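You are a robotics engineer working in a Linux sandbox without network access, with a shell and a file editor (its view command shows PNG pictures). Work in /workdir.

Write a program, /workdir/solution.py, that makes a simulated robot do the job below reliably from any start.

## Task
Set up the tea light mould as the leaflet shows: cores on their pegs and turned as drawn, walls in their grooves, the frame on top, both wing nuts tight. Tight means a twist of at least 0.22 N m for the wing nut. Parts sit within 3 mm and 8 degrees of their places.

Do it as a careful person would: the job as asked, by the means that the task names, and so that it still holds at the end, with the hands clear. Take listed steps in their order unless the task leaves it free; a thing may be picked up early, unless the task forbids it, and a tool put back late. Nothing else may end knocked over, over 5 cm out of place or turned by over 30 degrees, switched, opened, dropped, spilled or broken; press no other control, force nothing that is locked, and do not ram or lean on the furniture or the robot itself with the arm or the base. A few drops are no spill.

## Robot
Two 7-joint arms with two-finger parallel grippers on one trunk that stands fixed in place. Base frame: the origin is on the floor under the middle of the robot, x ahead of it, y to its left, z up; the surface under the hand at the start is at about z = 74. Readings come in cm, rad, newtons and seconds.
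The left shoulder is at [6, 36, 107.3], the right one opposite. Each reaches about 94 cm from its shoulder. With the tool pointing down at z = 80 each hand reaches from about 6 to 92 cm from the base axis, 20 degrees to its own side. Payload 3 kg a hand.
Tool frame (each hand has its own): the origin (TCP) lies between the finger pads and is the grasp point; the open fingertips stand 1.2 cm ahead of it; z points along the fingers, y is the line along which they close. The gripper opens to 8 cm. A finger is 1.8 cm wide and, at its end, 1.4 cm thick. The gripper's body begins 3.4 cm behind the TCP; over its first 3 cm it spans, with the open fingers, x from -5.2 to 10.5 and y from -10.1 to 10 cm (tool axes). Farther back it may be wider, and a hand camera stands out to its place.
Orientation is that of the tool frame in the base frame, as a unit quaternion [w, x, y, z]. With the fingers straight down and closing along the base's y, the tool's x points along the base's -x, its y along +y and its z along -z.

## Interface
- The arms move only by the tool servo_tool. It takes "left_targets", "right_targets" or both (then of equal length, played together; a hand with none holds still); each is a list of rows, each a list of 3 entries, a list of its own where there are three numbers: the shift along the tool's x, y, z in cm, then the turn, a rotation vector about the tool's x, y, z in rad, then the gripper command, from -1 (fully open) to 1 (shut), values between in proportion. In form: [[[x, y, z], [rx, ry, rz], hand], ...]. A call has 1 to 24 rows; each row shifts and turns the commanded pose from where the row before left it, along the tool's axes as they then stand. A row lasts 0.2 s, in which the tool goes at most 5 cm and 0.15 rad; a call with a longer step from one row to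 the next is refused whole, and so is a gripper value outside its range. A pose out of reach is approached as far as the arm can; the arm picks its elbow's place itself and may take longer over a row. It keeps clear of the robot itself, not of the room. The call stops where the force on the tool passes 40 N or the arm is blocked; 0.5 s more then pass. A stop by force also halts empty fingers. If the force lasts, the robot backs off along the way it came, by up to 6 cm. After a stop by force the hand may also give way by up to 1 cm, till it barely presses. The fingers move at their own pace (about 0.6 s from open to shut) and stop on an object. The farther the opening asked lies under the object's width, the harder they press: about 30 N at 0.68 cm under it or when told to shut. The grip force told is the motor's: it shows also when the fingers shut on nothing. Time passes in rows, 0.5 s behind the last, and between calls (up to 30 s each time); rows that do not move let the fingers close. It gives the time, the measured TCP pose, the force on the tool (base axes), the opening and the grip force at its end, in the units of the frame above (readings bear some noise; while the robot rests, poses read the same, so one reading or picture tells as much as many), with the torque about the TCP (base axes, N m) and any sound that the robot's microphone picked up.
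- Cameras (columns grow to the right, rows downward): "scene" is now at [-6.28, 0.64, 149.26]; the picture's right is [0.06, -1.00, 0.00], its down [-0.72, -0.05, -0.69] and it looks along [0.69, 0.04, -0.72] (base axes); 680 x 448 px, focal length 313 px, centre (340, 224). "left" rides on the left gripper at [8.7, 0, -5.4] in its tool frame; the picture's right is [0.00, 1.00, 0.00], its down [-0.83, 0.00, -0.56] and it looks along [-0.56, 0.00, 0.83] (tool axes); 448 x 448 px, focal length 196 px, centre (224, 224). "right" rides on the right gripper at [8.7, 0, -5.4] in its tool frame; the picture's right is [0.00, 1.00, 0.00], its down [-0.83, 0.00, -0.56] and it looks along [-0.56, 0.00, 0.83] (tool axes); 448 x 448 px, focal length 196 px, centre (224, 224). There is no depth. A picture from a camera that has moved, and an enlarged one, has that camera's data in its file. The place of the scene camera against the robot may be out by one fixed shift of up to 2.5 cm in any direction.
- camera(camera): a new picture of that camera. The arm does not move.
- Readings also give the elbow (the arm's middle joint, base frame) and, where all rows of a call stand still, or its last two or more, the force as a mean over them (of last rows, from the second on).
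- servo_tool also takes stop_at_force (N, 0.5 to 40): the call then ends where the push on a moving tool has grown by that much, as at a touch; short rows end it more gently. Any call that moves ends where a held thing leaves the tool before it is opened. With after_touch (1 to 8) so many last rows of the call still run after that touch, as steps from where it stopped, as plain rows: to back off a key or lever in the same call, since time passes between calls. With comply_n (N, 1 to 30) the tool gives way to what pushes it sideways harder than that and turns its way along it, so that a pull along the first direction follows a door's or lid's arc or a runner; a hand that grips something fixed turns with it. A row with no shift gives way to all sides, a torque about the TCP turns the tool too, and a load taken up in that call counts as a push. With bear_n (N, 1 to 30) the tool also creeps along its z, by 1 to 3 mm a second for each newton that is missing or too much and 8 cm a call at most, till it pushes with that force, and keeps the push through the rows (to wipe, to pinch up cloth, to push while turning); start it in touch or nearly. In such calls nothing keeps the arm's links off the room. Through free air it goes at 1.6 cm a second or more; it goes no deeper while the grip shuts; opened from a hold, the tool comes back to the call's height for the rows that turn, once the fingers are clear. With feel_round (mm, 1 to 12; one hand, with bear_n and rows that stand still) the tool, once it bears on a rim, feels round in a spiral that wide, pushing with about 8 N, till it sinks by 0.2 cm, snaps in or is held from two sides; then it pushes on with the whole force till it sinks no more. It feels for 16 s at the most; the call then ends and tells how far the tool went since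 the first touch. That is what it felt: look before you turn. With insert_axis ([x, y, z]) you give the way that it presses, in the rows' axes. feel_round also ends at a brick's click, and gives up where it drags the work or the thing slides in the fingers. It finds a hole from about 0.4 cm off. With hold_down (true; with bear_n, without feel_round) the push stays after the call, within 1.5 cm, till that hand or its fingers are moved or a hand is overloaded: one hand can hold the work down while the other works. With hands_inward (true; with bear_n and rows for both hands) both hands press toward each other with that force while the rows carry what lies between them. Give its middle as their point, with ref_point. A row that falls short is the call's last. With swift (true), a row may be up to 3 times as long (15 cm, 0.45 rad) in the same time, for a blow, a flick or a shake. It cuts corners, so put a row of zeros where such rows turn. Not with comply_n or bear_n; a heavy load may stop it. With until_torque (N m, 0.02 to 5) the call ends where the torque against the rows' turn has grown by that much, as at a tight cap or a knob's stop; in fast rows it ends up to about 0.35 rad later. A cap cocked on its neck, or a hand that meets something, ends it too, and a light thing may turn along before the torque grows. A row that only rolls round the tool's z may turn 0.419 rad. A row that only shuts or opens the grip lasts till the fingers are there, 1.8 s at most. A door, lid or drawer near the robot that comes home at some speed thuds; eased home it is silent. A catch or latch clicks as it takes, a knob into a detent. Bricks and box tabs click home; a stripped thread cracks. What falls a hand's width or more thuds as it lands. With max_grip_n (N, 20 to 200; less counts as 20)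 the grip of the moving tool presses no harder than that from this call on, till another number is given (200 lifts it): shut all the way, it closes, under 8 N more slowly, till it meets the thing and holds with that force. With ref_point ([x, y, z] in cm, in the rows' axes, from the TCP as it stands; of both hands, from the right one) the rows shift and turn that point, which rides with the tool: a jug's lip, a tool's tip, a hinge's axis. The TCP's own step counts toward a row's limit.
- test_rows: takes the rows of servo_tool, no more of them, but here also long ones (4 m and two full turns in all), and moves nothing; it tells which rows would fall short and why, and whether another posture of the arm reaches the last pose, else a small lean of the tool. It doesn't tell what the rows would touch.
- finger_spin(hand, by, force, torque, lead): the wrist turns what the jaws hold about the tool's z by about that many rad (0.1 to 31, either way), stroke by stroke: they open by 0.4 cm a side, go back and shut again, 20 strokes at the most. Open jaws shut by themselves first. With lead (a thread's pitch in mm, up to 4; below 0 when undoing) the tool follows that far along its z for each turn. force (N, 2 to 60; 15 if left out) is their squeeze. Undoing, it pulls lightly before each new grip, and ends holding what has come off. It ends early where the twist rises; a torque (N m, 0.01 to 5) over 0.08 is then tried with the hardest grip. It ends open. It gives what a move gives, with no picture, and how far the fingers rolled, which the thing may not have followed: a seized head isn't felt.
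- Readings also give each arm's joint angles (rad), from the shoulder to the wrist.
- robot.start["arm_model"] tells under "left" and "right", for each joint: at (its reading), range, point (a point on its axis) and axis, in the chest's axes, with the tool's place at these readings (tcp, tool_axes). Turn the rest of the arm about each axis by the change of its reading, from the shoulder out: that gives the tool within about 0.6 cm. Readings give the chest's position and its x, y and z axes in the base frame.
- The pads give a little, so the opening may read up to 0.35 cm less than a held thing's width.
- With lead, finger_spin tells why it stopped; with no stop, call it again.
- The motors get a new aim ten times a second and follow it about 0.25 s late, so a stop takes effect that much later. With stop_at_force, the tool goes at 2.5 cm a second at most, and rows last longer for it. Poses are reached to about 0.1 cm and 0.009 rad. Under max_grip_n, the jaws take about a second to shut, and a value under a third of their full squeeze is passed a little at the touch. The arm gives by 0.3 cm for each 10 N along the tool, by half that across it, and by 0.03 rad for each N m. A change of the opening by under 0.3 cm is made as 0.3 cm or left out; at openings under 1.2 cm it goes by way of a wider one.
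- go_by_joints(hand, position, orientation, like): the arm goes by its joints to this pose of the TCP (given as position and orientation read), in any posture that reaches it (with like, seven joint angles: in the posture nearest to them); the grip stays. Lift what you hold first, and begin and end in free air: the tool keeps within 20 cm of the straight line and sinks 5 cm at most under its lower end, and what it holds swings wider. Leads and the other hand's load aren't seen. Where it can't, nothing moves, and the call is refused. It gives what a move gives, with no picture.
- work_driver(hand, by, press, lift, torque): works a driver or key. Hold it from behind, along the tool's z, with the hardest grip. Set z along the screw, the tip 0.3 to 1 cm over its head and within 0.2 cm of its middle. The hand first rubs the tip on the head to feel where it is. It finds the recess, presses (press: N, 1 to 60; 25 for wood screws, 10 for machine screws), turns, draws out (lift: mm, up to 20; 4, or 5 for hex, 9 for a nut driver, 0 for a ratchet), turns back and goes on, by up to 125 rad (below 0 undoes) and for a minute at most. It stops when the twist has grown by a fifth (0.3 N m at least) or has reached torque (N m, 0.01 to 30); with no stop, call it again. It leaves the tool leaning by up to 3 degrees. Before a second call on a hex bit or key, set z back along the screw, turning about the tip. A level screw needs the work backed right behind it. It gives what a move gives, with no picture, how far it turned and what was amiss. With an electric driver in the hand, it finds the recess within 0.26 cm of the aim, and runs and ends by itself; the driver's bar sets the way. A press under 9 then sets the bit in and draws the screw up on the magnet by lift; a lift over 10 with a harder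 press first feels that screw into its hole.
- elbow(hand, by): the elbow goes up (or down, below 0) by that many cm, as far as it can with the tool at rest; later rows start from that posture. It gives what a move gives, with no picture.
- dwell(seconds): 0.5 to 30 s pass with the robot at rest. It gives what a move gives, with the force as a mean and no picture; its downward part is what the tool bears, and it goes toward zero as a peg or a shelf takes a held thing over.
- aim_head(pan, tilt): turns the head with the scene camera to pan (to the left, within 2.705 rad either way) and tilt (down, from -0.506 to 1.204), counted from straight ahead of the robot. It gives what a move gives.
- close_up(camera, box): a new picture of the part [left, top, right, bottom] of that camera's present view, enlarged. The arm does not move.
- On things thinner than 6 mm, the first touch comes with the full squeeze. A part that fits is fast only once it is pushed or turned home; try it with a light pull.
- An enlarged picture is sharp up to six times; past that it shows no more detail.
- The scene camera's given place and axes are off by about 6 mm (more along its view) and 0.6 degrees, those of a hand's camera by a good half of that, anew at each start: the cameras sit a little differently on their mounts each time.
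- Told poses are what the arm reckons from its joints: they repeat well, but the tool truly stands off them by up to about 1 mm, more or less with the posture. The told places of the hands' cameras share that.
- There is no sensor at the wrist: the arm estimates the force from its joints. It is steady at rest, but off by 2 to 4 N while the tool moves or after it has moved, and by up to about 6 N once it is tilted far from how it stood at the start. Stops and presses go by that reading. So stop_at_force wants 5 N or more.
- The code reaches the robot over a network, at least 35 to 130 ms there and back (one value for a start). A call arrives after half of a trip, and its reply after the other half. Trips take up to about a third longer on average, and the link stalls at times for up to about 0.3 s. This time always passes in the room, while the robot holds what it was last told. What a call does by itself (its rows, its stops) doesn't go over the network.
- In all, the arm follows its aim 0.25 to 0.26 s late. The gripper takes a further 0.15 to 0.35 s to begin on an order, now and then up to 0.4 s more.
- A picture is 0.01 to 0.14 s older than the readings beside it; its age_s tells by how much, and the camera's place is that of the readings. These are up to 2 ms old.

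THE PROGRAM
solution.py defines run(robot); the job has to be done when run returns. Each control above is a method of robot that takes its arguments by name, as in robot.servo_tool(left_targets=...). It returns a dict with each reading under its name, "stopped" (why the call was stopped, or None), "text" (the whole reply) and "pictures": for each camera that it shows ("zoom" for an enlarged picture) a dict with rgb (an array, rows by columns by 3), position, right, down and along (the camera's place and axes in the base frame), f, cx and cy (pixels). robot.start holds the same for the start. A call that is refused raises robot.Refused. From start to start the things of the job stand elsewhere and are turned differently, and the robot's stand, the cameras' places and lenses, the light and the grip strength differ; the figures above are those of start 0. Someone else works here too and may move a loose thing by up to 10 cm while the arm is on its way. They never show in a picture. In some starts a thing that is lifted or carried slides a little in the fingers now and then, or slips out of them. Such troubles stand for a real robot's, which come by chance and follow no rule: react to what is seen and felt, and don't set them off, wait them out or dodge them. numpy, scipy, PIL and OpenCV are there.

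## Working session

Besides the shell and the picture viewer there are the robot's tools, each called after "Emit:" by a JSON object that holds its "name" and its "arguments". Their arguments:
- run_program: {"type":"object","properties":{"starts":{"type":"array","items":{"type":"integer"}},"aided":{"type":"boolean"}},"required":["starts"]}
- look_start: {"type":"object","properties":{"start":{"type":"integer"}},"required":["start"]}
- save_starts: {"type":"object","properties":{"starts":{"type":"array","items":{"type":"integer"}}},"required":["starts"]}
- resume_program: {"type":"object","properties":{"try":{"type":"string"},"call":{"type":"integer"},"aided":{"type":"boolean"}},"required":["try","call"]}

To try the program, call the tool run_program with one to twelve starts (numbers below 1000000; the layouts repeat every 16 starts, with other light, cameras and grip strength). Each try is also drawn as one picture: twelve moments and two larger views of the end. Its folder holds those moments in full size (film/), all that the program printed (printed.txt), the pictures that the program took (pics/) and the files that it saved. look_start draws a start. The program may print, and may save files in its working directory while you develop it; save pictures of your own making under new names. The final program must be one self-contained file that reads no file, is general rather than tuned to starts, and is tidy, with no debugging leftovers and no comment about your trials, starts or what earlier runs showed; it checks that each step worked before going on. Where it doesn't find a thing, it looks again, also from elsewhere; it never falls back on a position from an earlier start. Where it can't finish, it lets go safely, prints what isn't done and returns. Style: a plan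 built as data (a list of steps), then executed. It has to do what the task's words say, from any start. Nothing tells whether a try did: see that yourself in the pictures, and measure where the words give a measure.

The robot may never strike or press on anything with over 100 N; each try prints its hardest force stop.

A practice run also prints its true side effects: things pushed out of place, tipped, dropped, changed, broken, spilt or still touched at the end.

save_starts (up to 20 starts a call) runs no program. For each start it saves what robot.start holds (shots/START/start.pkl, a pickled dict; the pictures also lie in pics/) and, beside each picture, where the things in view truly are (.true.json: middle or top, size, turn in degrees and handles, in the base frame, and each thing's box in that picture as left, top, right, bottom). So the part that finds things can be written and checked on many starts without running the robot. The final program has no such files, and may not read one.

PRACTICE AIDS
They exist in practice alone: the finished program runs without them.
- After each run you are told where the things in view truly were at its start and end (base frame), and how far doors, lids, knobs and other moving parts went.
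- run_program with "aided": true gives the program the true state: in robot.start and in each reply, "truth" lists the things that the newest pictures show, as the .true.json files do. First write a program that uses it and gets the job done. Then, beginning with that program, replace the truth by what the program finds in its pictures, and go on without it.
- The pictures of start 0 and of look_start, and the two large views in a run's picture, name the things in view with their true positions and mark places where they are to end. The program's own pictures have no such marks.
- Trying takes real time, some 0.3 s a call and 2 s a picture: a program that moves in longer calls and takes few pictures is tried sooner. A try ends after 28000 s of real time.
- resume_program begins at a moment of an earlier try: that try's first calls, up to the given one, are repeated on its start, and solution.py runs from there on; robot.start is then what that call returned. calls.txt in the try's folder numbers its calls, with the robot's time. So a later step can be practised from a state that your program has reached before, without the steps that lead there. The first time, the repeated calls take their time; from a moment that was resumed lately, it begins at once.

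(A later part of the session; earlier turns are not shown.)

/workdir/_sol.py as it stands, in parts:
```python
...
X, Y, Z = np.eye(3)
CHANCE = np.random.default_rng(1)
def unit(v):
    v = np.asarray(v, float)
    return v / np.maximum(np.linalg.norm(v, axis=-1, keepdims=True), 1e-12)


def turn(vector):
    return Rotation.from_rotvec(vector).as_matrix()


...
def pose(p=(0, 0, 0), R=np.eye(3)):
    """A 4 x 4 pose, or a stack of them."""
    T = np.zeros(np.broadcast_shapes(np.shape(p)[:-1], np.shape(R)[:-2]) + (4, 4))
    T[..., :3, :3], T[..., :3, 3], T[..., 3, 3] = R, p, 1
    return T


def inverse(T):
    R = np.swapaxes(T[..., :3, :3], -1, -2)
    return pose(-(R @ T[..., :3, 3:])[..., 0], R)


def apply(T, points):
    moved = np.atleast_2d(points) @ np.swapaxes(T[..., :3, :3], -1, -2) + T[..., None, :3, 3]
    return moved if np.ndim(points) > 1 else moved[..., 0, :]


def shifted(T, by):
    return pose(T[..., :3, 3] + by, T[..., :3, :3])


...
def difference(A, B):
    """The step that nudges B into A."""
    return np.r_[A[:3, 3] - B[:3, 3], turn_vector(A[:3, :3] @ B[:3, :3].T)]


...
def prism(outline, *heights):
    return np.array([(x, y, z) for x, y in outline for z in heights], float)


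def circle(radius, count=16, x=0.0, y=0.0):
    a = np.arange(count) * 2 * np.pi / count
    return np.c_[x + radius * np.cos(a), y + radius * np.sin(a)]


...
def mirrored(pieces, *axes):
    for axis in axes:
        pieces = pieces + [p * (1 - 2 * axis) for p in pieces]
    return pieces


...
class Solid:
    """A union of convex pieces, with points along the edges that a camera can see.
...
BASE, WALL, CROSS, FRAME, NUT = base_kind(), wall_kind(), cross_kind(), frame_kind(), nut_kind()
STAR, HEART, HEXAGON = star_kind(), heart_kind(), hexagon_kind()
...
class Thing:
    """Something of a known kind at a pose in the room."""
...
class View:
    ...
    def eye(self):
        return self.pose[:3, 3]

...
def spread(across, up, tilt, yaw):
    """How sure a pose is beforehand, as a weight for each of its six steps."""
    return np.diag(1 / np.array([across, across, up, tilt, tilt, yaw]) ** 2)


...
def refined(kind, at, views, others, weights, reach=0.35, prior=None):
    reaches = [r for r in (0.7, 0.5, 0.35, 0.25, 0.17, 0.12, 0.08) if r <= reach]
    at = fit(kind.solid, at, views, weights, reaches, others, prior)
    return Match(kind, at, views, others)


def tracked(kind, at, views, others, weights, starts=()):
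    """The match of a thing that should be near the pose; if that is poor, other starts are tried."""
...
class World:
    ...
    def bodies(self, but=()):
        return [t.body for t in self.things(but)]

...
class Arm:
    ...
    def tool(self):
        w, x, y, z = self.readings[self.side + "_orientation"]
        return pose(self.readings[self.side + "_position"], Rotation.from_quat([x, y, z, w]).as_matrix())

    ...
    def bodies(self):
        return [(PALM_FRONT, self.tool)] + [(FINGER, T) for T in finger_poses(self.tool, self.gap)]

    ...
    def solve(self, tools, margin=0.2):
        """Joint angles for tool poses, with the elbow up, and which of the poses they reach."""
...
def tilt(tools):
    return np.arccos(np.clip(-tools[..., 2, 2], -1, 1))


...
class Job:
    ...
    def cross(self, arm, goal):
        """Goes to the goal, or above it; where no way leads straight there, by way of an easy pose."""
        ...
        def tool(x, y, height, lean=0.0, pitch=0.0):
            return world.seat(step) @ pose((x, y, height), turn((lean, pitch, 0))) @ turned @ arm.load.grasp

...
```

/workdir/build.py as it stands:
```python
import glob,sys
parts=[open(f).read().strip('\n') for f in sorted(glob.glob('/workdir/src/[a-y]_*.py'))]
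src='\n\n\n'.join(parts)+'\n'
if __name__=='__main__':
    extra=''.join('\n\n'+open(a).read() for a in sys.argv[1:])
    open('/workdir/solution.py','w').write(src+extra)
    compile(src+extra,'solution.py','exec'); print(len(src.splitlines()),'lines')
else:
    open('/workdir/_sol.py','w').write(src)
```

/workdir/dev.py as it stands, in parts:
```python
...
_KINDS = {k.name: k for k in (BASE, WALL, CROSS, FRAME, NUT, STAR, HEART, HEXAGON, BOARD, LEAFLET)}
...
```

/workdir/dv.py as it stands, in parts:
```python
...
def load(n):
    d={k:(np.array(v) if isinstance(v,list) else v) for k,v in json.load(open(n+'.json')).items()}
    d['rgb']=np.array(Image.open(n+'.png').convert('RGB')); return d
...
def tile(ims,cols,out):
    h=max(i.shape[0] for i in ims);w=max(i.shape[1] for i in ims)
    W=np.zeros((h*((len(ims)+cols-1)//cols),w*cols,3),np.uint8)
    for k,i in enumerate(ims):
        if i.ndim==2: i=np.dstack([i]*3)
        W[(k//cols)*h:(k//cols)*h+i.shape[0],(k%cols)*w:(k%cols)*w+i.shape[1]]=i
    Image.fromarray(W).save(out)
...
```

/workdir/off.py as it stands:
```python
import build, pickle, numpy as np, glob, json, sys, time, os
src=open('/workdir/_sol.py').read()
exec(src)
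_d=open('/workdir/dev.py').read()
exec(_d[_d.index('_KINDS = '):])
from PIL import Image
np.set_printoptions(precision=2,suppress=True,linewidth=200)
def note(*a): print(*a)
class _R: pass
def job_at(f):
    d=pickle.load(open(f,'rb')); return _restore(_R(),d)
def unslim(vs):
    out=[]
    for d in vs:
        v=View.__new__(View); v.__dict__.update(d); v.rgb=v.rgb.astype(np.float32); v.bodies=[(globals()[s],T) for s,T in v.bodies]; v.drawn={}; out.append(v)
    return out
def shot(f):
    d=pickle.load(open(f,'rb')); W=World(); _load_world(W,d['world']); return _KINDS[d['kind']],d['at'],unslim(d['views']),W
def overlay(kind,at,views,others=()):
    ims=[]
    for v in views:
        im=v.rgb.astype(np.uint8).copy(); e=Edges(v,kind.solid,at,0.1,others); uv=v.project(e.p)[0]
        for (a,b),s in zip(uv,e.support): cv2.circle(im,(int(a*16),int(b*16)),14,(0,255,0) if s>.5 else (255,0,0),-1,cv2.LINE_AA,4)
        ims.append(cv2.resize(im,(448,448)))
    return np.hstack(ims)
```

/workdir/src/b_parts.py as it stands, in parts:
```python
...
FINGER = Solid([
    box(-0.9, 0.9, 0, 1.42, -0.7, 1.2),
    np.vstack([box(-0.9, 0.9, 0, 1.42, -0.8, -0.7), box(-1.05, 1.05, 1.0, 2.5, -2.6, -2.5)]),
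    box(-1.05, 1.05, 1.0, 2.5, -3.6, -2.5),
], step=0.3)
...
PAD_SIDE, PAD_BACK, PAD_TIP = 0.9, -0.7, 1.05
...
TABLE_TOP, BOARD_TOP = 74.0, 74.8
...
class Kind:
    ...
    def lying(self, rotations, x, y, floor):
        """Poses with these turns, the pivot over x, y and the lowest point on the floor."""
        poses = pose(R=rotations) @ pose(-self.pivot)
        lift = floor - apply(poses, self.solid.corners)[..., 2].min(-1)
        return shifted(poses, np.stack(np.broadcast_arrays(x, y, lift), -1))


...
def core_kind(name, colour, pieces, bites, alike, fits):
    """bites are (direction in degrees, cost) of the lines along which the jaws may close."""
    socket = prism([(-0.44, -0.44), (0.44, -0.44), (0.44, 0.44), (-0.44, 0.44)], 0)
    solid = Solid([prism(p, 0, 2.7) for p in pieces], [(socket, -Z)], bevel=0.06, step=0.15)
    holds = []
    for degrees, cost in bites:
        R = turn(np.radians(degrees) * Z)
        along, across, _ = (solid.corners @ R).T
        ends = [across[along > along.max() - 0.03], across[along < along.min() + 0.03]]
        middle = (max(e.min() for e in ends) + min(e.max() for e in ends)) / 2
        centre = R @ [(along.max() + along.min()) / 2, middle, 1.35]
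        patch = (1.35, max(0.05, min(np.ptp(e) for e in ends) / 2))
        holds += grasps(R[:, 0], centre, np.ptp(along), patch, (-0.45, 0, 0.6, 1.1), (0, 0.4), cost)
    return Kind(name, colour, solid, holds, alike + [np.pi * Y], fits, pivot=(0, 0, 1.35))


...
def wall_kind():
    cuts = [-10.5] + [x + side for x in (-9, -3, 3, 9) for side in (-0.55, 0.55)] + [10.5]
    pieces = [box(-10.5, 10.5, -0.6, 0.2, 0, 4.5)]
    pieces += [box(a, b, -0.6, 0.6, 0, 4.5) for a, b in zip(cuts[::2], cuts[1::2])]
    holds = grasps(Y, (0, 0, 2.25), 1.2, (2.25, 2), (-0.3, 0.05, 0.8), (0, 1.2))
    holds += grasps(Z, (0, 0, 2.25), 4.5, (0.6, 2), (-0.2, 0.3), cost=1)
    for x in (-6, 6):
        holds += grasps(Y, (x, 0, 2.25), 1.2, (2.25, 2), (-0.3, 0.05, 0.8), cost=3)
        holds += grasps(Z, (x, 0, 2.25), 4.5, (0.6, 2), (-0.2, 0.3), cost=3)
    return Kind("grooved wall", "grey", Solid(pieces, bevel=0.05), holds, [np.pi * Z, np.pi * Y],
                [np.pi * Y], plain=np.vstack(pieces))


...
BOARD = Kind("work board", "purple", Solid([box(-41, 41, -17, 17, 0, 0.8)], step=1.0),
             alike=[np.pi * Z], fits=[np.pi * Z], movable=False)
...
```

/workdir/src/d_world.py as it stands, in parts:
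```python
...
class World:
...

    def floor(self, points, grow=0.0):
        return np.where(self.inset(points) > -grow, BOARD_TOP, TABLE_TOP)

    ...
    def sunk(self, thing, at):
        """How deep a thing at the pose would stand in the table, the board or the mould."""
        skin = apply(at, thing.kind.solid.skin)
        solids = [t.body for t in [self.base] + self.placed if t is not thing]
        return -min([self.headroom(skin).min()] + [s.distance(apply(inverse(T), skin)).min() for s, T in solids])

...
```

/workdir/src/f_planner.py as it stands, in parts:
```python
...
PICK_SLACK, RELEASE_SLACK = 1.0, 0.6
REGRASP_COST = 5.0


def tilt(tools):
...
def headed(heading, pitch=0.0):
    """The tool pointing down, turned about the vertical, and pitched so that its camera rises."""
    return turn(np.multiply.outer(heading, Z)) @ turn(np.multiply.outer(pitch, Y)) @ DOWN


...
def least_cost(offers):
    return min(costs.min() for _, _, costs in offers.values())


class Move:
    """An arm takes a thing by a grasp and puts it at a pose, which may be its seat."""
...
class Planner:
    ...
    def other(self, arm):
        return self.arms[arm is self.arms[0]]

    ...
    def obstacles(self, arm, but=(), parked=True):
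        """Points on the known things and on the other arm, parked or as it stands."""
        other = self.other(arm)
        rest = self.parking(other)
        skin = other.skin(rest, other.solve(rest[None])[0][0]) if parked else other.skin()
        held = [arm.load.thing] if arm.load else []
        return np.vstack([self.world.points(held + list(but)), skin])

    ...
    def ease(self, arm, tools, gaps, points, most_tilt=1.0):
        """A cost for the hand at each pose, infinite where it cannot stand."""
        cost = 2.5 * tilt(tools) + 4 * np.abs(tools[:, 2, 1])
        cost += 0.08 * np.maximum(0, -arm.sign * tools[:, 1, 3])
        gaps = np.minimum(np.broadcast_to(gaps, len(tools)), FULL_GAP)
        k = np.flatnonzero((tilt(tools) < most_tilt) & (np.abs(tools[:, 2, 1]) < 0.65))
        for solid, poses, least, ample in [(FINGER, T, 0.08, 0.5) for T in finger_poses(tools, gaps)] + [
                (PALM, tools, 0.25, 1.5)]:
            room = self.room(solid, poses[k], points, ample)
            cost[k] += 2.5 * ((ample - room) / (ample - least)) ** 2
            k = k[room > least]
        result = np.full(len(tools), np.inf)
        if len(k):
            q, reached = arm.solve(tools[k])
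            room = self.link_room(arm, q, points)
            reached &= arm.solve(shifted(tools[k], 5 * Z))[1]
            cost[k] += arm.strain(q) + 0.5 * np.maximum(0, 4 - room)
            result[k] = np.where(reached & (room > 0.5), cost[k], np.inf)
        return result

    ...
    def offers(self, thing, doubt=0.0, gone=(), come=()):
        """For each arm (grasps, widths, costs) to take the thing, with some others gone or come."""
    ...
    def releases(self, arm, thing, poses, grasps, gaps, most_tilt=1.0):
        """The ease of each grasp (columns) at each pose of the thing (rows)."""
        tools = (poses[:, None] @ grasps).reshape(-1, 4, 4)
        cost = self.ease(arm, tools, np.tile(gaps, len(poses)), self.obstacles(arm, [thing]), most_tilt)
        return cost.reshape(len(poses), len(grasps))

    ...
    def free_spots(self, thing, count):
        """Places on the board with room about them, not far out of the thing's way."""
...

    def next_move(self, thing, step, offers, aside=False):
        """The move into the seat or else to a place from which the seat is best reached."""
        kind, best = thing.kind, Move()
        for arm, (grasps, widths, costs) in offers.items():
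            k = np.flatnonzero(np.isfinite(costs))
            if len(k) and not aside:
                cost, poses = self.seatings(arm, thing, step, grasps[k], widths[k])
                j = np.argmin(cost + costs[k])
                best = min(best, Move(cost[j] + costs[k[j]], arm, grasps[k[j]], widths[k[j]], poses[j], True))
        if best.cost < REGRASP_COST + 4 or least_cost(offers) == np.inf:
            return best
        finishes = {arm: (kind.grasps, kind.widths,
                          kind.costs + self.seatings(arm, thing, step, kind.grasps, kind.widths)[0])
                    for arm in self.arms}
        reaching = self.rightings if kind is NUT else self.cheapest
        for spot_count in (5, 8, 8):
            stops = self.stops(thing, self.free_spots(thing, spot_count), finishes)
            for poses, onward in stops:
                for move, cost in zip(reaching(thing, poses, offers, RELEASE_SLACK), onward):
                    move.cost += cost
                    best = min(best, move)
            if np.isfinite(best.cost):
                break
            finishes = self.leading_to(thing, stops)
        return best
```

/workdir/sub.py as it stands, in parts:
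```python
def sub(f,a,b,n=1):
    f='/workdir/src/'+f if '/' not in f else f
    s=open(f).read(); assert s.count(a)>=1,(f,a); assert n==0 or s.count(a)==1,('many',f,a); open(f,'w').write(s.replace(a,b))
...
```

```bash
cd /workdir && cat > t_bias.py <<'EOF'
exec(open("off.py").read())
import collections
rows=collections.defaultdict(list)
for d in sorted(glob.glob('runs/03[01]_*')):
    last=None
    for f in sorted(glob.glob(d+'/o*_tr_*.pkl')):
        D=pickle.load(open(f,'rb')); w=D['weights']; k=_KINDS[D['kind']]
        if k is BASE: continue
        ev=np.sort(np.linalg.eigvalsh(w))
        ispick=abs(ev[0]-100)<0.1 and abs(ev[-1]-1/0.003**2)<10
        if ispick: last=k; continue
        if last is not k: continue
        last=None
        views=unslim(D['views']); tool=views[0].bodies[0][1]
        R=np.kron(np.eye(2),tool[:3,:3]); w=R @ np.diag(1 / np.array([0.2, 0.04, 0.2, 0.01, 0.08, 0.015]) ** 2) @ R.T
        m=tracked(k,D['at'],views,(),w)
        dd=difference(m.pose@pose(k.pivot),D['at']@pose(k.pivot))
        loc=dd[:3]@tool[:3,:3]; ray=unit(apply(m.pose,k.pivot)-views[0].eye)
        rows[k.name].append(np.r_[loc,dd[:3]@ray,np.degrees(dd[3:]@tool[:3,:3]),m.edges,np.degrees(tilt(tool)),int(d[5:8])+int(d.split('start')[1])/100])
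for k,v in rows.items():
    print(k); print(np.array(v)); print('median',np.median(v,0))
EOF
time python3 t_bias.py
```

```text
star core
[[ 0.16 -0.03 -0.04 -0.15  0.79  1.15 -0.62  0.62  5.16 30.  ]
 [ 0.05  0.04 -0.08 -0.09  0.25  0.62 -0.02  0.86  0.16 30.  ]
 [ 0.2  -0.03 -0.16 -0.26 -0.19  0.79 -0.84  0.85  0.11 30.01]
 [ 0.12  0.03 -0.07 -0.14  0.07  0.84  0.63  0.87  0.26 30.11]
 [ 0.06  0.08 -0.04 -0.07  0.01  1.15 -0.21  0.84  0.23 30.14]
 [ 0.14  0.05 -0.11 -0.18  0.19  1.08 -0.74  0.86  0.   30.14]
 [ 0.07 -0.05 -0.06 -0.09 -0.35  0.95  0.23  0.86  0.16 30.02]
 [ 0.13  0.01 -0.09 -0.15  0.17  0.75 -0.18  0.86  0.23 30.05]
 [ 0.   -0.03 -0.07 -0.04 -0.14  1.22  0.31  0.83  0.11 30.05]
 [ 0.05 -0.01 -0.05 -0.07  0.11  0.78 -0.19  0.85  0.26 30.06]
 [ 0.13 -0.06 -0.02 -0.12 -0.69  0.66  0.51  0.85 25.41 30.06]
 [ 0.09  0.06 -0.07 -0.12 -0.33  1.36  0.33  0.86  0.69 30.06]
 [ 0.1  -0.03 -0.12 -0.15 -0.03  0.61 -0.64  0.85  0.23 30.09]
 [-0.04 -0.04 -0.05  0.   -0.08  1.02 -0.03  0.85  0.26 30.09]
 [-0.    0.08 -0.01 -0.01  0.05  0.87 -0.61  0.85  0.36 31.  ]
 [ 0.38  0.01 -0.15 -0.4   0.15  1.3  -1.66  0.82  0.99 31.01]
 [ 0.24  0.08 -0.1  -0.26  0.09  1.31  0.08  0.85  0.23 31.14]
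 [ 0.2   0.06 -0.02 -0.19 -0.12  1.27 -0.37  0.85  0.16 31.14]
 [-0.    0.05 -0.11 -0.06 -0.41  1.03  1.28  0.83  0.   31.05]]
median [ 0.1   0.01 -0.07 -0.12  0.01  1.02 -0.18  0.85  0.23 30.09]
heart core
[[-0.04  0.07  0.04  0.05  0.1   1.54  0.23  0.82  0.26 30.  ]
 [ 0.05  0.02 -0.08 -0.09 -0.52  1.78  0.22  0.81  0.11 30.01]
 [ 0.03 -0.03 -0.09 -0.07  0.21  1.88  0.3   0.82  0.32 30.11]
 [ 0.01 -0.16 -0.14 -0.09 -0.3   3.02 -0.64  0.75  1.54 30.14]
 [-0.    0.06 -0.08 -0.04 -0.16  1.77  0.38  0.75  0.16 30.02]
 [-0.02 -0.01 -0.07 -0.02  0.27  1.48 -0.45  0.78  0.26 30.05]
 [-0.08  0.05 -0.02  0.05 -0.11  0.55  0.07  0.82  1.56 30.06]
 [ 0.   -0.01 -0.04 -0.02 -0.05  1.6  -0.17  0.81  0.23 30.09]]
median [ 0.    0.   -0.07 -0.03 -0.08  1.68  0.14  0.81  0.26 30.05]
hexagon core
[[-0.12  0.04  0.13  0.17 -0.13 -0.67  0.29  0.68  2.25 30.  ]
 [ 0.04 -0.01 -0.09 -0.08 -0.22  1.36  0.14  0.85  0.16 30.01]
 [-0.01  0.04 -0.01 -0.    0.23  1.67 -0.04  0.76  0.32 30.11]
 [ 0.19  0.06 -0.3  -0.33  0.32  1.48  0.64  0.73  0.7  30.14]
 [ 0.1   0.02 -0.13 -0.15  0.02  2.62 -0.09  0.82  1.34 30.02]
 [ 0.    0.04 -0.04 -0.02 -0.06  1.44  0.05  0.73  0.26 30.05]
 [ 0.07  0.11 -0.04 -0.08  0.07  1.32  0.27  0.82  0.11 30.06]
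 [ 0.04 -0.04 -0.1  -0.08 -0.04  1.38  0.02  0.8   0.16 30.09]]
median [ 0.04  0.04 -0.07 -0.08 -0.01  1.41  0.09  0.78  0.29 30.05]
grooved wall
[[ 0.04  0.01  0.01 -0.02  0.11 -0.04  0.08  0.87  0.11 30.  ]
 [-0.31 -0.02  0.37  0.48 -0.6   0.39 -1.07  0.13 32.35 30.  ]
 [-0.02 -0.07  0.07  0.06 -0.65 -1.38 -0.73  0.84 15.06 30.01]
 [ 0.08 -0.1   0.06 -0.02 -0.82 -0.55 -0.54  0.91  0.   30.01]
 [ 0.04  0.06 -0.01 -0.03  0.69 -0.65  0.16  0.86 14.96 30.11]
 [ 0.04 -0.02 -0.03 -0.05 -0.05 -0.61 -0.26  0.88 30.25 30.11]
 [-0.09 -0.03  0.02  0.08 -0.25 -0.3  -0.32  0.82  0.47 30.14]
 [-0.08 -0.02  0.13  0.15 -0.22 -0.74 -0.21  0.89  1.31 30.14]
 [-0.11 -0.04  0.06  0.12 -0.32 -0.63 -0.46  0.89  1.13 30.14]
 [-0.12 -0.05 -0.07  0.05 -0.35 -0.41 -0.07  0.87  1.28 30.14]
 [-0.05 -0.05  0.06  0.07 -0.39 -0.49 -0.42  0.87  1.17 30.14]
 [ 0.02 -0.12  0.13  0.07 -0.93 -0.17 -1.28  0.65  1.06 30.14]
 [-0.1  -0.12 -0.07  0.04 -1.11 -0.28 -1.14  0.85  1.06 30.14]
 [-0.21 -0.12 -0.09  0.11 -0.95 -0.71 -1.26  0.79  1.81 30.14]
 [-0.01 -0.03 -0.08 -0.05 -0.21 -0.14 -0.16  0.84  0.32 30.02]
 [ 0.08  0.07 -0.01 -0.07  0.54 -0.24  0.32  0.86  0.11 30.02]
 [-0.07  0.12 -0.    0.05  0.91 -0.67 -0.02  0.83  0.32 30.05]
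 [-0.09 -0.06  0.07  0.11 -0.5  -0.58 -0.12  0.86  0.11 30.05]
 [-0.06  0.13 -0.05  0.01  1.04  0.    0.18  0.9   0.26 30.06]
 [ 0.02 -0.02 -0.04 -0.04 -0.19 -0.25 -0.04  0.89  0.11 30.06]
 [-0.12  0.01 -0.03  0.07  0.11 -0.4  -0.1   0.89  0.26 30.09]
 [-0.05  0.    0.06  0.08  0.03 -0.72  0.12  0.85  0.11 30.09]]
median [-0.06 -0.03  0.01  0.06 -0.24 -0.45 -0.18  0.86  0.76 30.09]
cross wall
[[-0.03 -0.04 -0.05 -0.01  0.09  0.19 -0.58  0.91  0.32 30.01]
 [-0.03 -0.    0.03  0.04  0.73  0.12 -0.17  0.9   0.16 30.01]
 [ 0.02 -0.03 -0.07 -0.06 -1.57  0.69 -0.4   0.88  0.34 30.01]
 [ 0.05  0.09  0.1   0.03  0.42  1.82  0.57  0.85 14.56 30.01]
 [-0.08 -0.22 -0.04  0.05  0.41 -0.37 -2.13  0.83  2.43 30.14]
 [-0.03  0.05 -0.02  0.01 -0.15  0.26 -0.08  0.89  0.23 30.14]
 [ 0.12 -0.2  -0.35 -0.32  0.12  0.32 -1.72  0.83  0.72 30.14]
 [ 0.03  0.02  0.04  0.01  0.94 -0.07 -0.15  0.87  0.11 30.14]
 [ 0.03 -0.21  0.48  0.31 -0.43  0.42 -1.31  0.85  0.23 30.14]
 [ 0.    0.01 -0.   -0.01 -0.29  0.27 -0.3   0.89  0.11 30.02]
 [ 0.06  0.01  0.   -0.05 -0.04  0.05 -0.12  0.91  0.32 30.02]
 [ 0.03  0.02  0.05  0.01  0.97  0.32 -0.02  0.89  0.11 30.02]
 [ 0.01 -0.05 -0.05 -0.04 -0.28  3.68  0.54  0.88 45.06 30.02]
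 [-0.03 -0.    0.03  0.05 -0.83  0.48 -0.06  0.9   0.   30.05]
 [-0.01  0.07  0.07  0.05  0.59  0.33 -0.08  0.89  0.34 30.05]
 [-0.04 -0.1   0.02  0.04 -1.96 -0.38  0.09  0.87  0.   30.05]
 [ 0.1   0.05 -0.08 -0.13 -0.18 -1.75 -0.1   0.7   0.23 30.05]
 [-0.01 -0.01 -0.06 -0.04  0.27 -2.3  -0.64  0.86 44.97 30.05]
 [ 0.22 -0.07 -0.06 -0.2  -0.1  -1.72 -0.02  0.85 44.48 30.05]
 [-0.03 -0.09  0.01  0.03 -0.68 -1.34 -0.46  0.8  44.72 30.05]
 [ 0.03 -0.01 -0.03 -0.04 -0.59  0.31  0.15  0.9   0.23 30.06]
 [ 0.06 -0.05 -0.07 -0.1  -0.2   0.47  0.1   0.9   0.32 30.06]
 [-0.   -0.02  0.1   0.07  0.77  0.27 -0.04  0.88 15.01 30.06]
 [ 0.06  0.12 -0.   -0.04  0.04  3.21 -0.28  0.86 44.82 30.06]]
median [ 0.02 -0.01 -0.    0.   -0.07  0.27 -0.11  0.88  0.32 30.05]
clamp frame
[[ 0.06 -0.06 -0.03 -0.08 -0.09 -0.17 -0.49  0.87  0.34 30.01]
 [-0.02 -0.02 -0.1  -0.06  0.02 -0.02  0.22  0.93  0.16 30.14]
 [ 0.09 -0.08 -0.07 -0.14 -0.19  0.17 -0.14  0.89  0.26 30.05]]
median [ 0.06 -0.06 -0.07 -0.08 -0.09 -0.02 -0.14  0.89  0.26 30.05]
wing nut
[[-0.11 -0.07 -0.01  0.08 -0.24  1.81 -0.03  0.77 40.11 30.01]
 [-0.03 -0.04 -0.03  0.    0.01  2.1   0.02  0.9   0.16 30.01]
 [ 0.14 -0.04  0.05 -0.09  0.39  1.51 -1.02  0.84 23.04 30.01]
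 [-0.13 -0.13  0.05  0.14  0.19  1.57 -0.15  0.88  0.47 30.01]
 [-0.07 -0.19  0.02  0.07 -0.47 -3.9   0.59  0.71 34.34 30.14]
 [ 0.17 -0.13 -0.12 -0.2   0.27  1.09  0.11  0.87  0.11 30.14]]
median [-0.05 -0.1   0.    0.04  0.1   1.54 -0.    0.85 11.76 30.01]
real	0m5.606s
user	0m5.990s
sys	0m0.211s
```

```bash
cd /workdir && cat > t_bias2.py <<'EOF'
exec(open("off.py").read())
import collections, copy
data=collections.defaultdict(list); locs=collections.defaultdict(list)
for d in sorted(glob.glob('runs/03[01]_*')):
    last=None; pv=None
    for f in sorted(glob.glob(d+'/o*_tr_*.pkl')+glob.glob(d+'/o*_loc_*.pkl')):
        D=pickle.load(open(f,'rb')); k=_KINDS[D['kind']]
        if k not in (STAR,HEART,HEXAGON): continue
        if '_loc_' in f: pv=unslim(D['views']); continue
        w=D['weights']; ev=np.sort(np.linalg.eigvalsh(w))
        ispick=abs(ev[0]-100)<0.1 and abs(ev[-1]-1/0.003**2)<10
        if ispick: last=k; pick=(D['at'],unslim(D['views']),w); continue
        if last is not k: continue
        last=None
        views=unslim(D['views']); tool=views[0].bodies[0][1]
        if tilt(tool)<0.03: data[k.name].append((D['at'],views,tool,pick,pv))
def star(tip=1.726,tw=0.07,ri=1.013):
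    ray = np.array([(tw, tip), (ri*np.sin(np.pi/5), ri*np.cos(np.pi/5)), (0.3, -0.3)]); ray = np.vstack(mirrored([ray], X[:2]))
    return [ray @ turn(0.4 * np.pi * k * Z)[:2, :2] for k in range(5)]
def heart(s=1):
    lobe = np.array([(0.03, -1.58), (0.69, -1.08), (1.18, -0.56), (1.5, -0.06), (1.62, 0.29),
                     (1.66, 0.5), (1.62, 0.96), (1.56, 1.11), (1.3, 1.43), (0.93, 1.58),
                     (0.71, 1.58), (0.52, 1.52), (0.19, 1.3), (-0.01, 1.06), (-0.03, -1.58)])*s
    return mirrored([lobe], X[:2])
def test(name,pieces,h,bevel,label):
    k=copy.copy(_KINDS[name]); k.solid=Solid([prism(p,0,h) for p in pieces],bevel=bevel,step=0.15)
    out=[]
    for at,views,tool,pick,pv in data[name]:
        R=np.kron(np.eye(2),tool[:3,:3]); w=R @ np.diag(1 / np.array([0.2, 0.04, 0.2, 0.01, 0.08, 0.015]) ** 2) @ R.T
        m=tracked(k,at,views,(),w)
        m2=refined(k,pick[0],pv+pick[1],(),spread(1,1,0.002,0.3),0.17)
        dd=difference(m.pose,at)
        out.append(np.r_[dd[:3]@tool[:3,:3],np.degrees(dd[3:]@tool[:3,:3])[1],m.edges,m2.edges,m2.pose[2,3]-pick[0][2,3]])
    out=np.array(out); print(label,'h',h,'bev',bevel,np.median(out,0).round(3).tolist(),'sdx %.3f'%np.median(abs(out[:,0]-np.median(out[:,0]))))
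if __name__=='__main__':
  for h in (2.6,2.65,2.7):
    for bevel in (0.03,0.06):
        for tip,ri in ((1.726,1.013),(1.76,1.013),(1.726,1.04),(1.76,1.04)):
            test('star core',star(tip,0.07,ri),h,bevel,(tip,ri))
  for h in (2.6,2.65,2.7):
    for bevel in (0.03,0.06):
        for s in (1,1.012): test('heart core',heart(s),h,bevel,s)
        for r in (1.69,1.71): test('hexagon core',[circle(r,6)],h,bevel,r)
EOF
time python3 t_bias2.py
```

```text
(1.726, 1.013) h 2.6 bev 0.03 [0.197, 0.033, -0.189, 1.554, 0.788, 0.741, 0.095] sdx 0.062
(1.76, 1.013) h 2.6 bev 0.03 [0.179, 0.023, -0.178, 1.558, 0.693, 0.659, 0.08] sdx 0.069
(1.726, 1.04) h 2.6 bev 0.03 [0.161, 0.029, -0.159, 1.866, 0.782, 0.722, 0.074] sdx 0.070
(1.76, 1.04) h 2.6 bev 0.03 [0.099, 0.028, -0.128, 1.95, 0.73, 0.708, 0.054] sdx 0.034
(1.726, 1.013) h 2.6 bev 0.06 [0.22, 0.029, -0.224, 1.429, 0.755, 0.752, 0.116] sdx 0.056
(1.76, 1.013) h 2.6 bev 0.06 [0.25, 0.025, -0.224, 1.619, 0.673, 0.671, 0.103] sdx 0.070
(1.726, 1.04) h 2.6 bev 0.06 [0.214, 0.033, -0.201, 1.807, 0.752, 0.736, 0.109] sdx 0.094
(1.76, 1.04) h 2.6 bev 0.06 [0.096, 0.022, -0.148, 1.63, 0.697, 0.7, 0.093] sdx 0.046
(1.726, 1.013) h 2.65 bev 0.03 [0.127, 0.031, -0.106, 1.258, 0.834, 0.763, 0.04] sdx 0.055
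(1.76, 1.013) h 2.65 bev 0.03 [0.091, 0.023, -0.088, 1.484, 0.721, 0.696, 0.023] sdx 0.069
(1.726, 1.04) h 2.65 bev 0.03 [0.103, 0.028, -0.086, 1.528, 0.829, 0.771, 0.02] sdx 0.060
(1.76, 1.04) h 2.65 bev 0.03 [0.053, 0.034, -0.068, 1.644, 0.781, 0.748, 0.013] sdx 0.046
(1.726, 1.013) h 2.65 bev 0.06 [0.187, 0.032, -0.148, 1.286, 0.817, 0.753, 0.068] sdx 0.043
(1.76, 1.013) h 2.65 bev 0.06 [0.167, 0.025, -0.146, 1.418, 0.707, 0.667, 0.053] sdx 0.057
(1.726, 1.04) h 2.65 bev 0.06 [0.161, 0.03, -0.127, 1.558, 0.819, 0.744, 0.056] sdx 0.062
(1.76, 1.04) h 2.65 bev 0.06 [0.078, 0.028, -0.096, 1.577, 0.768, 0.717, 0.041] sdx 0.034
(1.726, 1.013) h 2.7 bev 0.03 [0.031, 0.028, -0.023, 0.906, 0.855, 0.799, -0.009] sdx 0.071
(1.76, 1.013) h 2.7 bev 0.03 [0.02, 0.023, -0.007, 1.123, 0.721, 0.719, -0.022] sdx 0.045
(1.726, 1.04) h 2.7 bev 0.03 [-0.004, 0.026, -0.003, 1.223, 0.843, 0.805, -0.023] sdx 0.079
(1.76, 1.04) h 2.7 bev 0.03 [-0.03, 0.029, 0.026, 1.295, 0.821, 0.758, -0.031] sdx 0.077
(1.726, 1.013) h 2.7 bev 0.06 [0.124, 0.031, -0.072, 1.015, 0.852, 0.776, 0.015] sdx 0.056
(1.76, 1.013) h 2.7 bev 0.06 [0.078, 0.028, -0.056, 1.185, 0.733, 0.709, 0.001] sdx 0.059
(1.726, 1.04) h 2.7 bev 0.06 [0.09, 0.028, -0.049, 1.201, 0.848, 0.791, 0.007] sdx 0.067
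(1.76, 1.04) h 2.7 bev 0.06 [0.033, 0.035, -0.024, 1.363, 0.815, 0.762, -0.008] sdx 0.045
1 h 2.6 bev 0.03 [0.118, 0.002, -0.174, 2.362, 0.74, 0.81, 0.069] sdx 0.045
1.012 h 2.6 bev 0.03 [0.088, -0.002, -0.165, 2.453, 0.713, 0.767, 0.046] sdx 0.031
1.69 h 2.6 bev 0.03 [0.19, 0.039, -0.224, 1.974, 0.76, 0.685, 0.064] sdx 0.040
1.71 h 2.6 bev 0.03 [0.152, 0.038, -0.204, 2.211, 0.745, 0.687, 0.044] sdx 0.036
1 h 2.6 bev 0.06 [0.186, -0.003, -0.216, 2.403, 0.72, 0.793, 0.093] sdx 0.056
1.012 h 2.6 bev 0.06 [0.15, -0.004, -0.174, 2.478, 0.692, 0.781, 0.069] sdx 0.079
1.69 h 2.6 bev 0.06 [0.235, 0.045, -0.27, 2.061, 0.708, 0.681, 0.096] sdx 0.048
1.71 h 2.6 bev 0.06 [0.194, 0.043, -0.246, 2.321, 0.687, 0.657, 0.065] sdx 0.053
1 h 2.65 bev 0.03 [0.049, 0.01, -0.111, 2.003, 0.789, 0.814, 0.024] sdx 0.035
1.012 h 2.65 bev 0.03 [0.004, 0.007, -0.086, 2.199, 0.758, 0.75, 0.001] sdx 0.029
1.69 h 2.65 bev 0.03 [0.091, 0.035, -0.132, 1.676, 0.804, 0.713, 0.011] sdx 0.039
1.71 h 2.65 bev 0.03 [0.058, 0.039, -0.113, 1.853, 0.785, 0.678, -0.002] sdx 0.043
1 h 2.65 bev 0.06 [0.108, 0.004, -0.14, 2.057, 0.773, 0.817, 0.046] sdx 0.038
1.012 h 2.65 bev 0.06 [0.066, -0.002, -0.117, 2.282, 0.744, 0.78, 0.025] sdx 0.020
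1.69 h 2.65 bev 0.06 [0.176, 0.037, -0.174, 1.746, 0.779, 0.701, 0.047] sdx 0.041
1.71 h 2.65 bev 0.06 [0.136, 0.035, -0.158, 1.975, 0.761, 0.684, 0.013] sdx 0.016
1 h 2.7 bev 0.03 [-0.018, 0.013, -0.036, 1.622, 0.805, 0.789, -0.027] sdx 0.032
1.012 h 2.7 bev 0.03 [-0.074, 0.011, -0.009, 1.839, 0.797, 0.729, -0.05] sdx 0.044
1.69 h 2.7 bev 0.03 [-0.001, 0.031, -0.045, 1.356, 0.814, 0.721, -0.028] sdx 0.030
1.71 h 2.7 bev 0.03 [-0.04, 0.035, -0.023, 1.591, 0.812, 0.667, -0.045] sdx 0.025
1 h 2.7 bev 0.06 [0.04, 0.01, -0.072, 1.683, 0.808, 0.82, 0.002] sdx 0.037
1.012 h 2.7 bev 0.06 [-0.011, 0.006, -0.048, 1.916, 0.786, 0.761, -0.023] sdx 0.032
1.69 h 2.7 bev 0.06 [0.073, 0.032, -0.087, 1.437, 0.803, 0.742, -0.007] sdx 0.038
1.71 h 2.7 bev 0.06 [0.038, 0.037, -0.067, 1.645, 0.79, 0.68, -0.027] sdx 0.041
real	0m36.194s
user	0m34.289s
sys	0m1.453s
```

```bash
cd /workdir && cat sub.py && cat > /tmp/e1.py <<'EOF'
from sub import sub, swap
sub('src/b_parts.py', '[(socket, -Z)], bevel=0.06, step=0.15)', '[(socket, -Z)], bevel=0.03, step=0.15)')
sub('src/b_parts.py', '''    for x in (-6, 6):
        holds += grasps(Y, (x, 0, 2.25), 1.2, (2.25, 2), (-0.3, 0.05, 0.8), cost=3)
        holds += grasps(Z, (x, 0, 2.25), 4.5, (0.6, 2), (-0.2, 0.3), cost=3)
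''', '''    for x in (-6, 6):
        holds += grasps(Y, (x, 0, 2.25), 1.2, (2.25, 2), (-0.3, 0.05, 0.8), cost=3)
        holds += grasps(Z, (x, 0, 2.25), 4.5, (0.6, 2), (-0.2, 0.3), (0, 1.2), cost=3)
''')
f='src/f_planner.py'
sub(f, "(np.abs(tools[:, 2, 1]) < 0.65)", "(np.abs(tools[:, 2, 1]) < 0.72)")
sub(f, '''    def next_move(self, thing, step, offers, aside=False):
        """The move into the seat or else to a place from which the seat is best reached."""
''', '''    def put_away(self, thing, offers):
        """The cheapest move that lowers the thing on a free spot with the tool upright, however it then lies."""
        kind, best = thing.kind, Move()
        for arm, (grasps, widths, costs) in offers.items():
            k = costs.argmin()
            turns = headed(np.arange(12) * np.pi / 6) @ grasps[k, :3, :3].T
            poses = np.vstack([kind.lying(turns, *spot[:2], BOARD_TOP) for spot in self.free_spots(thing, 8)])
            poses = shifted(poses, max(0, BOARD_TOP + 1.4 - (poses[0] @ grasps[k])[2, 3]) * Z)
            cost = costs[k] + self.releases(arm, thing, poses, grasps[[k]], widths[[k]] + RELEASE_SLACK)[:, 0]
            cost += 5 * (3 - kind.solid.room(poses, self.world.points([thing])))
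            best = min(best, Move(cost.min(), arm, grasps[k], widths[k], poses[cost.argmin()]))
        return best

    def takeover(self, arm, thing, grasp, width):
        """The best grasp by which the other hand can take a wall from this one and stand it up.

        The move's pose is where the two hands meet, each leaning away from the other.
        """
        taker, kind, best = self.other(arm), thing.kind, Move()
        turns = np.vstack([turn(np.outer(np.arange(8) * np.pi / 4, Z)) @ turn(roll * X)
                           for roll in np.radians((45, 135, 225, 315))])
        poses = np.vstack([pose((x, 0, 93), turns) @ pose(-kind.pivot) for x in (46, 54)])
        cost = self.releases(arm, thing, poses, grasp[None], [width + PICK_SLACK])[:, 0]
        upright = np.abs(kind.grasps[:, 2, 2]) > 0.99
        grasps, widths, costs = kind.grasps[upright], kind.widths[upright], kind.costs[upright]
        for k in np.argsort(cost)[:min(8, np.isfinite(cost).sum())]:
            tool = poses[k] @ grasp
            points = np.vstack([self.world.points([thing]), arm.skin(tool, arm.solve(tool[None])[0][0])])
            price = cost[k] + costs + self.ease(taker, poses[k] @ grasps, widths + 2 * PICK_SLACK, points)
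            j = price.argmin()
            best = min(best, Move(price[j], taker, grasps[j], widths[j], poses[k]))
        return best

    def for_takeover(self, thing, offers):
        """The offer that suits best for passing a wall on to the other hand."""
        best = Move()
        for arm, (grasps, widths, costs) in offers.items():
            for k in np.argsort(costs)[:min(12, np.isfinite(costs).sum())]:
                cost = costs[k] + self.takeover(arm, thing, grasps[k], widths[k]).cost
                best = min(best, Move(cost, arm, grasps[k], widths[k]))
        return best

    def push(self, thing, doubt):
        """The push with shut fingers that best frees a thing which no grasp can take.

        The move's grasp is the tool's pose on the thing before, and its pose is the thing's after.
        """
        world, kind, best = self.world, thing.kind, Move()
        skin, others = thing.skin, world.points([thing])
        tips = np.arange(skin[:, 2].min() + 0.15, skin[:, 2].max() - 0.25, 0.1)[:20]
        for heading in np.arange(12) * np.pi / 6:
            way = turn(heading * Z) @ X
            after = Thing(kind, shifted(thing.pose, PUSH * way))
            room = kind.solid.room(np.array([thing.pose, after.pose]), others, 0.5)
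            if (room[1] < room[0] - 0.1 or world.sunk(thing, after.pose) > world.sunk(thing, thing.pose) + 0.1
                    or world.near_table_edge(after.middle)):
                continue
            gain = min(least_cost(self.offers(after, gone=[thing])), 40) + doubt * CHANCE.random()
            ahead = skin[np.abs((skin - thing.middle) @ np.cross(Z, way)) < 1.6]
            behind = thing.middle + way * (((ahead - thing.middle) @ way).min() - PAD_SIDE)
            for arm, flip, pitch in itertools.product(self.arms, (0, np.pi), (0, 0.45, -0.45)):
                R = headed(heading + flip, pitch)
                tools = pose(np.c_[np.tile(behind[:2], (len(tips), 1)), tips - (FINGER.pieces[0] @ R[2]).min()], R)
                cost = gain + 3 * (tips - tips[0]) + np.max([
                    self.ease(arm, shifted(tools, far * way), 0, self.obstacles(arm, [thing]))
                    for far in (-0.8, PUSH / 2, PUSH)], axis=0)
                best = min(best, Move(cost.min(), arm, inverse(thing.pose) @ tools[cost.argmin()], 0, after.pose))
        return best

    def next_move(self, thing, step, offers, aside=False):
        """The move into the seat or else to a place from which the seat is best reached."""
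''')
sub(f, "REGRASP_COST = 5.0\n", "REGRASP_COST = 5.0\nPUSH = 3.5\n")
sub('src/d_world.py', '''    def floor(self, points, grow=0.0):''', '''    def near_table_edge(self, point):
        return apply(inverse(self.board.pose), point)[1] < BOARD.solid.low[1] - 2

    def floor(self, points, grow=0.0):''')
EOF
python3 /tmp/e1.py; grep -E "STEP|TROUBLE" runs/030_start14/log.txt | tail -12; grep -E "STEP|TROUBLE|loc_" runs/030_start11/log.txt | tail -12; ls runs/030_start14/cp* runs/030_start11/cp* | tr '\n' ' '
```

```text
def sub(f,a,b,n=1):
    f='/workdir/src/'+f if '/' not in f else f
    s=open(f).read(); assert s.count(a)>=1,(f,a); assert n==0 or s.count(a)==1,('many',f,a); open(f,'w').write(s.replace(a,b))
def swap(f, a, b, new):
    f = '/workdir/src/' + f; s = open(f).read(); i = s.index(a); j = s.index(b, i) if b else len(s)
    open(f, 'w').write(s[:i] + new + s[j:])
2161 TROUBLE the clamp frame is not where it was @ bring shift pick call 928
2211 STEP frame on top cp 942
2231 TROUBLE the wing nut is not where it was @ bring clear_away examine call 954
2277 STEP frame on top cp 969
2312 STEP first wing nut on its stud cp 1000
2347 STEP first wing nut on its stud cp 1025
2395 STEP second wing nut on its stud cp 1062
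2400 TROUBLE the wing nut cannot be taken as it lies @ bring shift call 1067
2427 STEP second wing nut on its stud cp 1082
2432 TROUBLE the wing nut cannot be taken as it lies @ bring shift call 1086
2466 STEP second wing nut on its stud cp 1102
2474 TROUBLE the wing nut cannot be taken as it lies @ bring shift call 1108
1775 STEP front wall in its groove cp 502
1786     o081_loc_grooved e0.82 c0.99 [ 61.23 -27.49  75.4 ] moved [0.02 0.   0.  ] up [0. 1. 0.] off level 0.01
1803 TROUBLE the grooved wall cannot be taken as it lies @ bring shift call 507
1874 STEP front wall in its groove cp 524
1885     o084_loc_grooved e0.82 c0.99 [ 61.21 -27.52  75.4 ] moved [-0.02 -0.02 -0.  ] up [0. 1. 0.] off level 0.01
1900 TROUBLE the grooved wall cannot be taken as it lies @ bring shift call 528
1966 STEP front wall in its groove cp 543
1976     o087_loc_grooved e0.85 c0.99 [ 61.21 -27.49  75.4 ] moved [ 0.    0.02 -0.  ] up [-0.  1.  0.] off level 0.00
1992 TROUBLE the grooved wall cannot be taken as it lies @ bring shift call 547
2063 STEP front wall in its groove cp 562
2075     o090_loc_grooved e0.83 c0.98 [ 61.23 -27.54  75.4 ] moved [ 0.02 -0.04  0.  ] up [-0.  1.  0.] off level 0.01
2090 TROUBLE the grooved wall cannot be taken as it lies @ bring shift call 567
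runs/030_start11/cp115.pkl runs/030_start11/cp149.pkl runs/030_start11/cp195.pkl runs/030_start11/cp226.pkl runs/030_start11/cp259.pkl runs/030_start11/cp280.pkl runs/030_start11/cp299.pkl runs/030_start11/cp319.pkl runs/030_start11/cp341.pkl runs/030_start11/cp362.pkl runs/030_start11/cp382.pkl runs/030_start11/cp403.pkl runs/030_start11/cp423.pkl runs/030_start11/cp444.pkl runs/030_start11/cp464.pkl runs/030_start11/cp482.pkl runs/030_start11/cp50.pkl runs/030_start11/cp502.pkl runs/030_start11/cp524.pkl runs/030_start11/cp543.pkl runs/030_start11/cp562.pkl runs/030_start11/cp71.pkl runs/030_start14/cp100.pkl runs/030_start14/cp1000.pkl runs/030_start14/cp1025.pkl runs/030_start14/cp1062.pkl runs/030_start14/cp1082.pkl runs/030_start14/cp1102.pkl runs/030_start14/cp132.pkl runs/030_start14/cp167.pkl runs/030_start14/cp210.pkl runs/030_start14/cp258.pkl runs/030_start14/cp281.pkl runs/030_start14/cp332.pkl runs/030_start14/cp387.pkl runs/030_start14/cp43.pkl runs/030_start14/cp440.pkl runs/030_start14/cp474.pkl runs/030_start14/cp564.pkl runs/030_start14/cp594.pkl runs/030_start14/cp625.pkl runs/030_start14/cp64.pkl runs/030_start14/cp655.pkl runs/030_start14/cp691.pkl runs/030_start14/cp724.pkl runs/030_start14/cp756.pkl runs/030_start14/cp790.pkl runs/030_start14/cp823.pkl runs/030_start14/cp849.pkl runs/030_start14/cp883.pkl runs/030_start14/cp918.pkl runs/030_start14/cp942.pkl runs/030_start14/cp969.pkl 
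```

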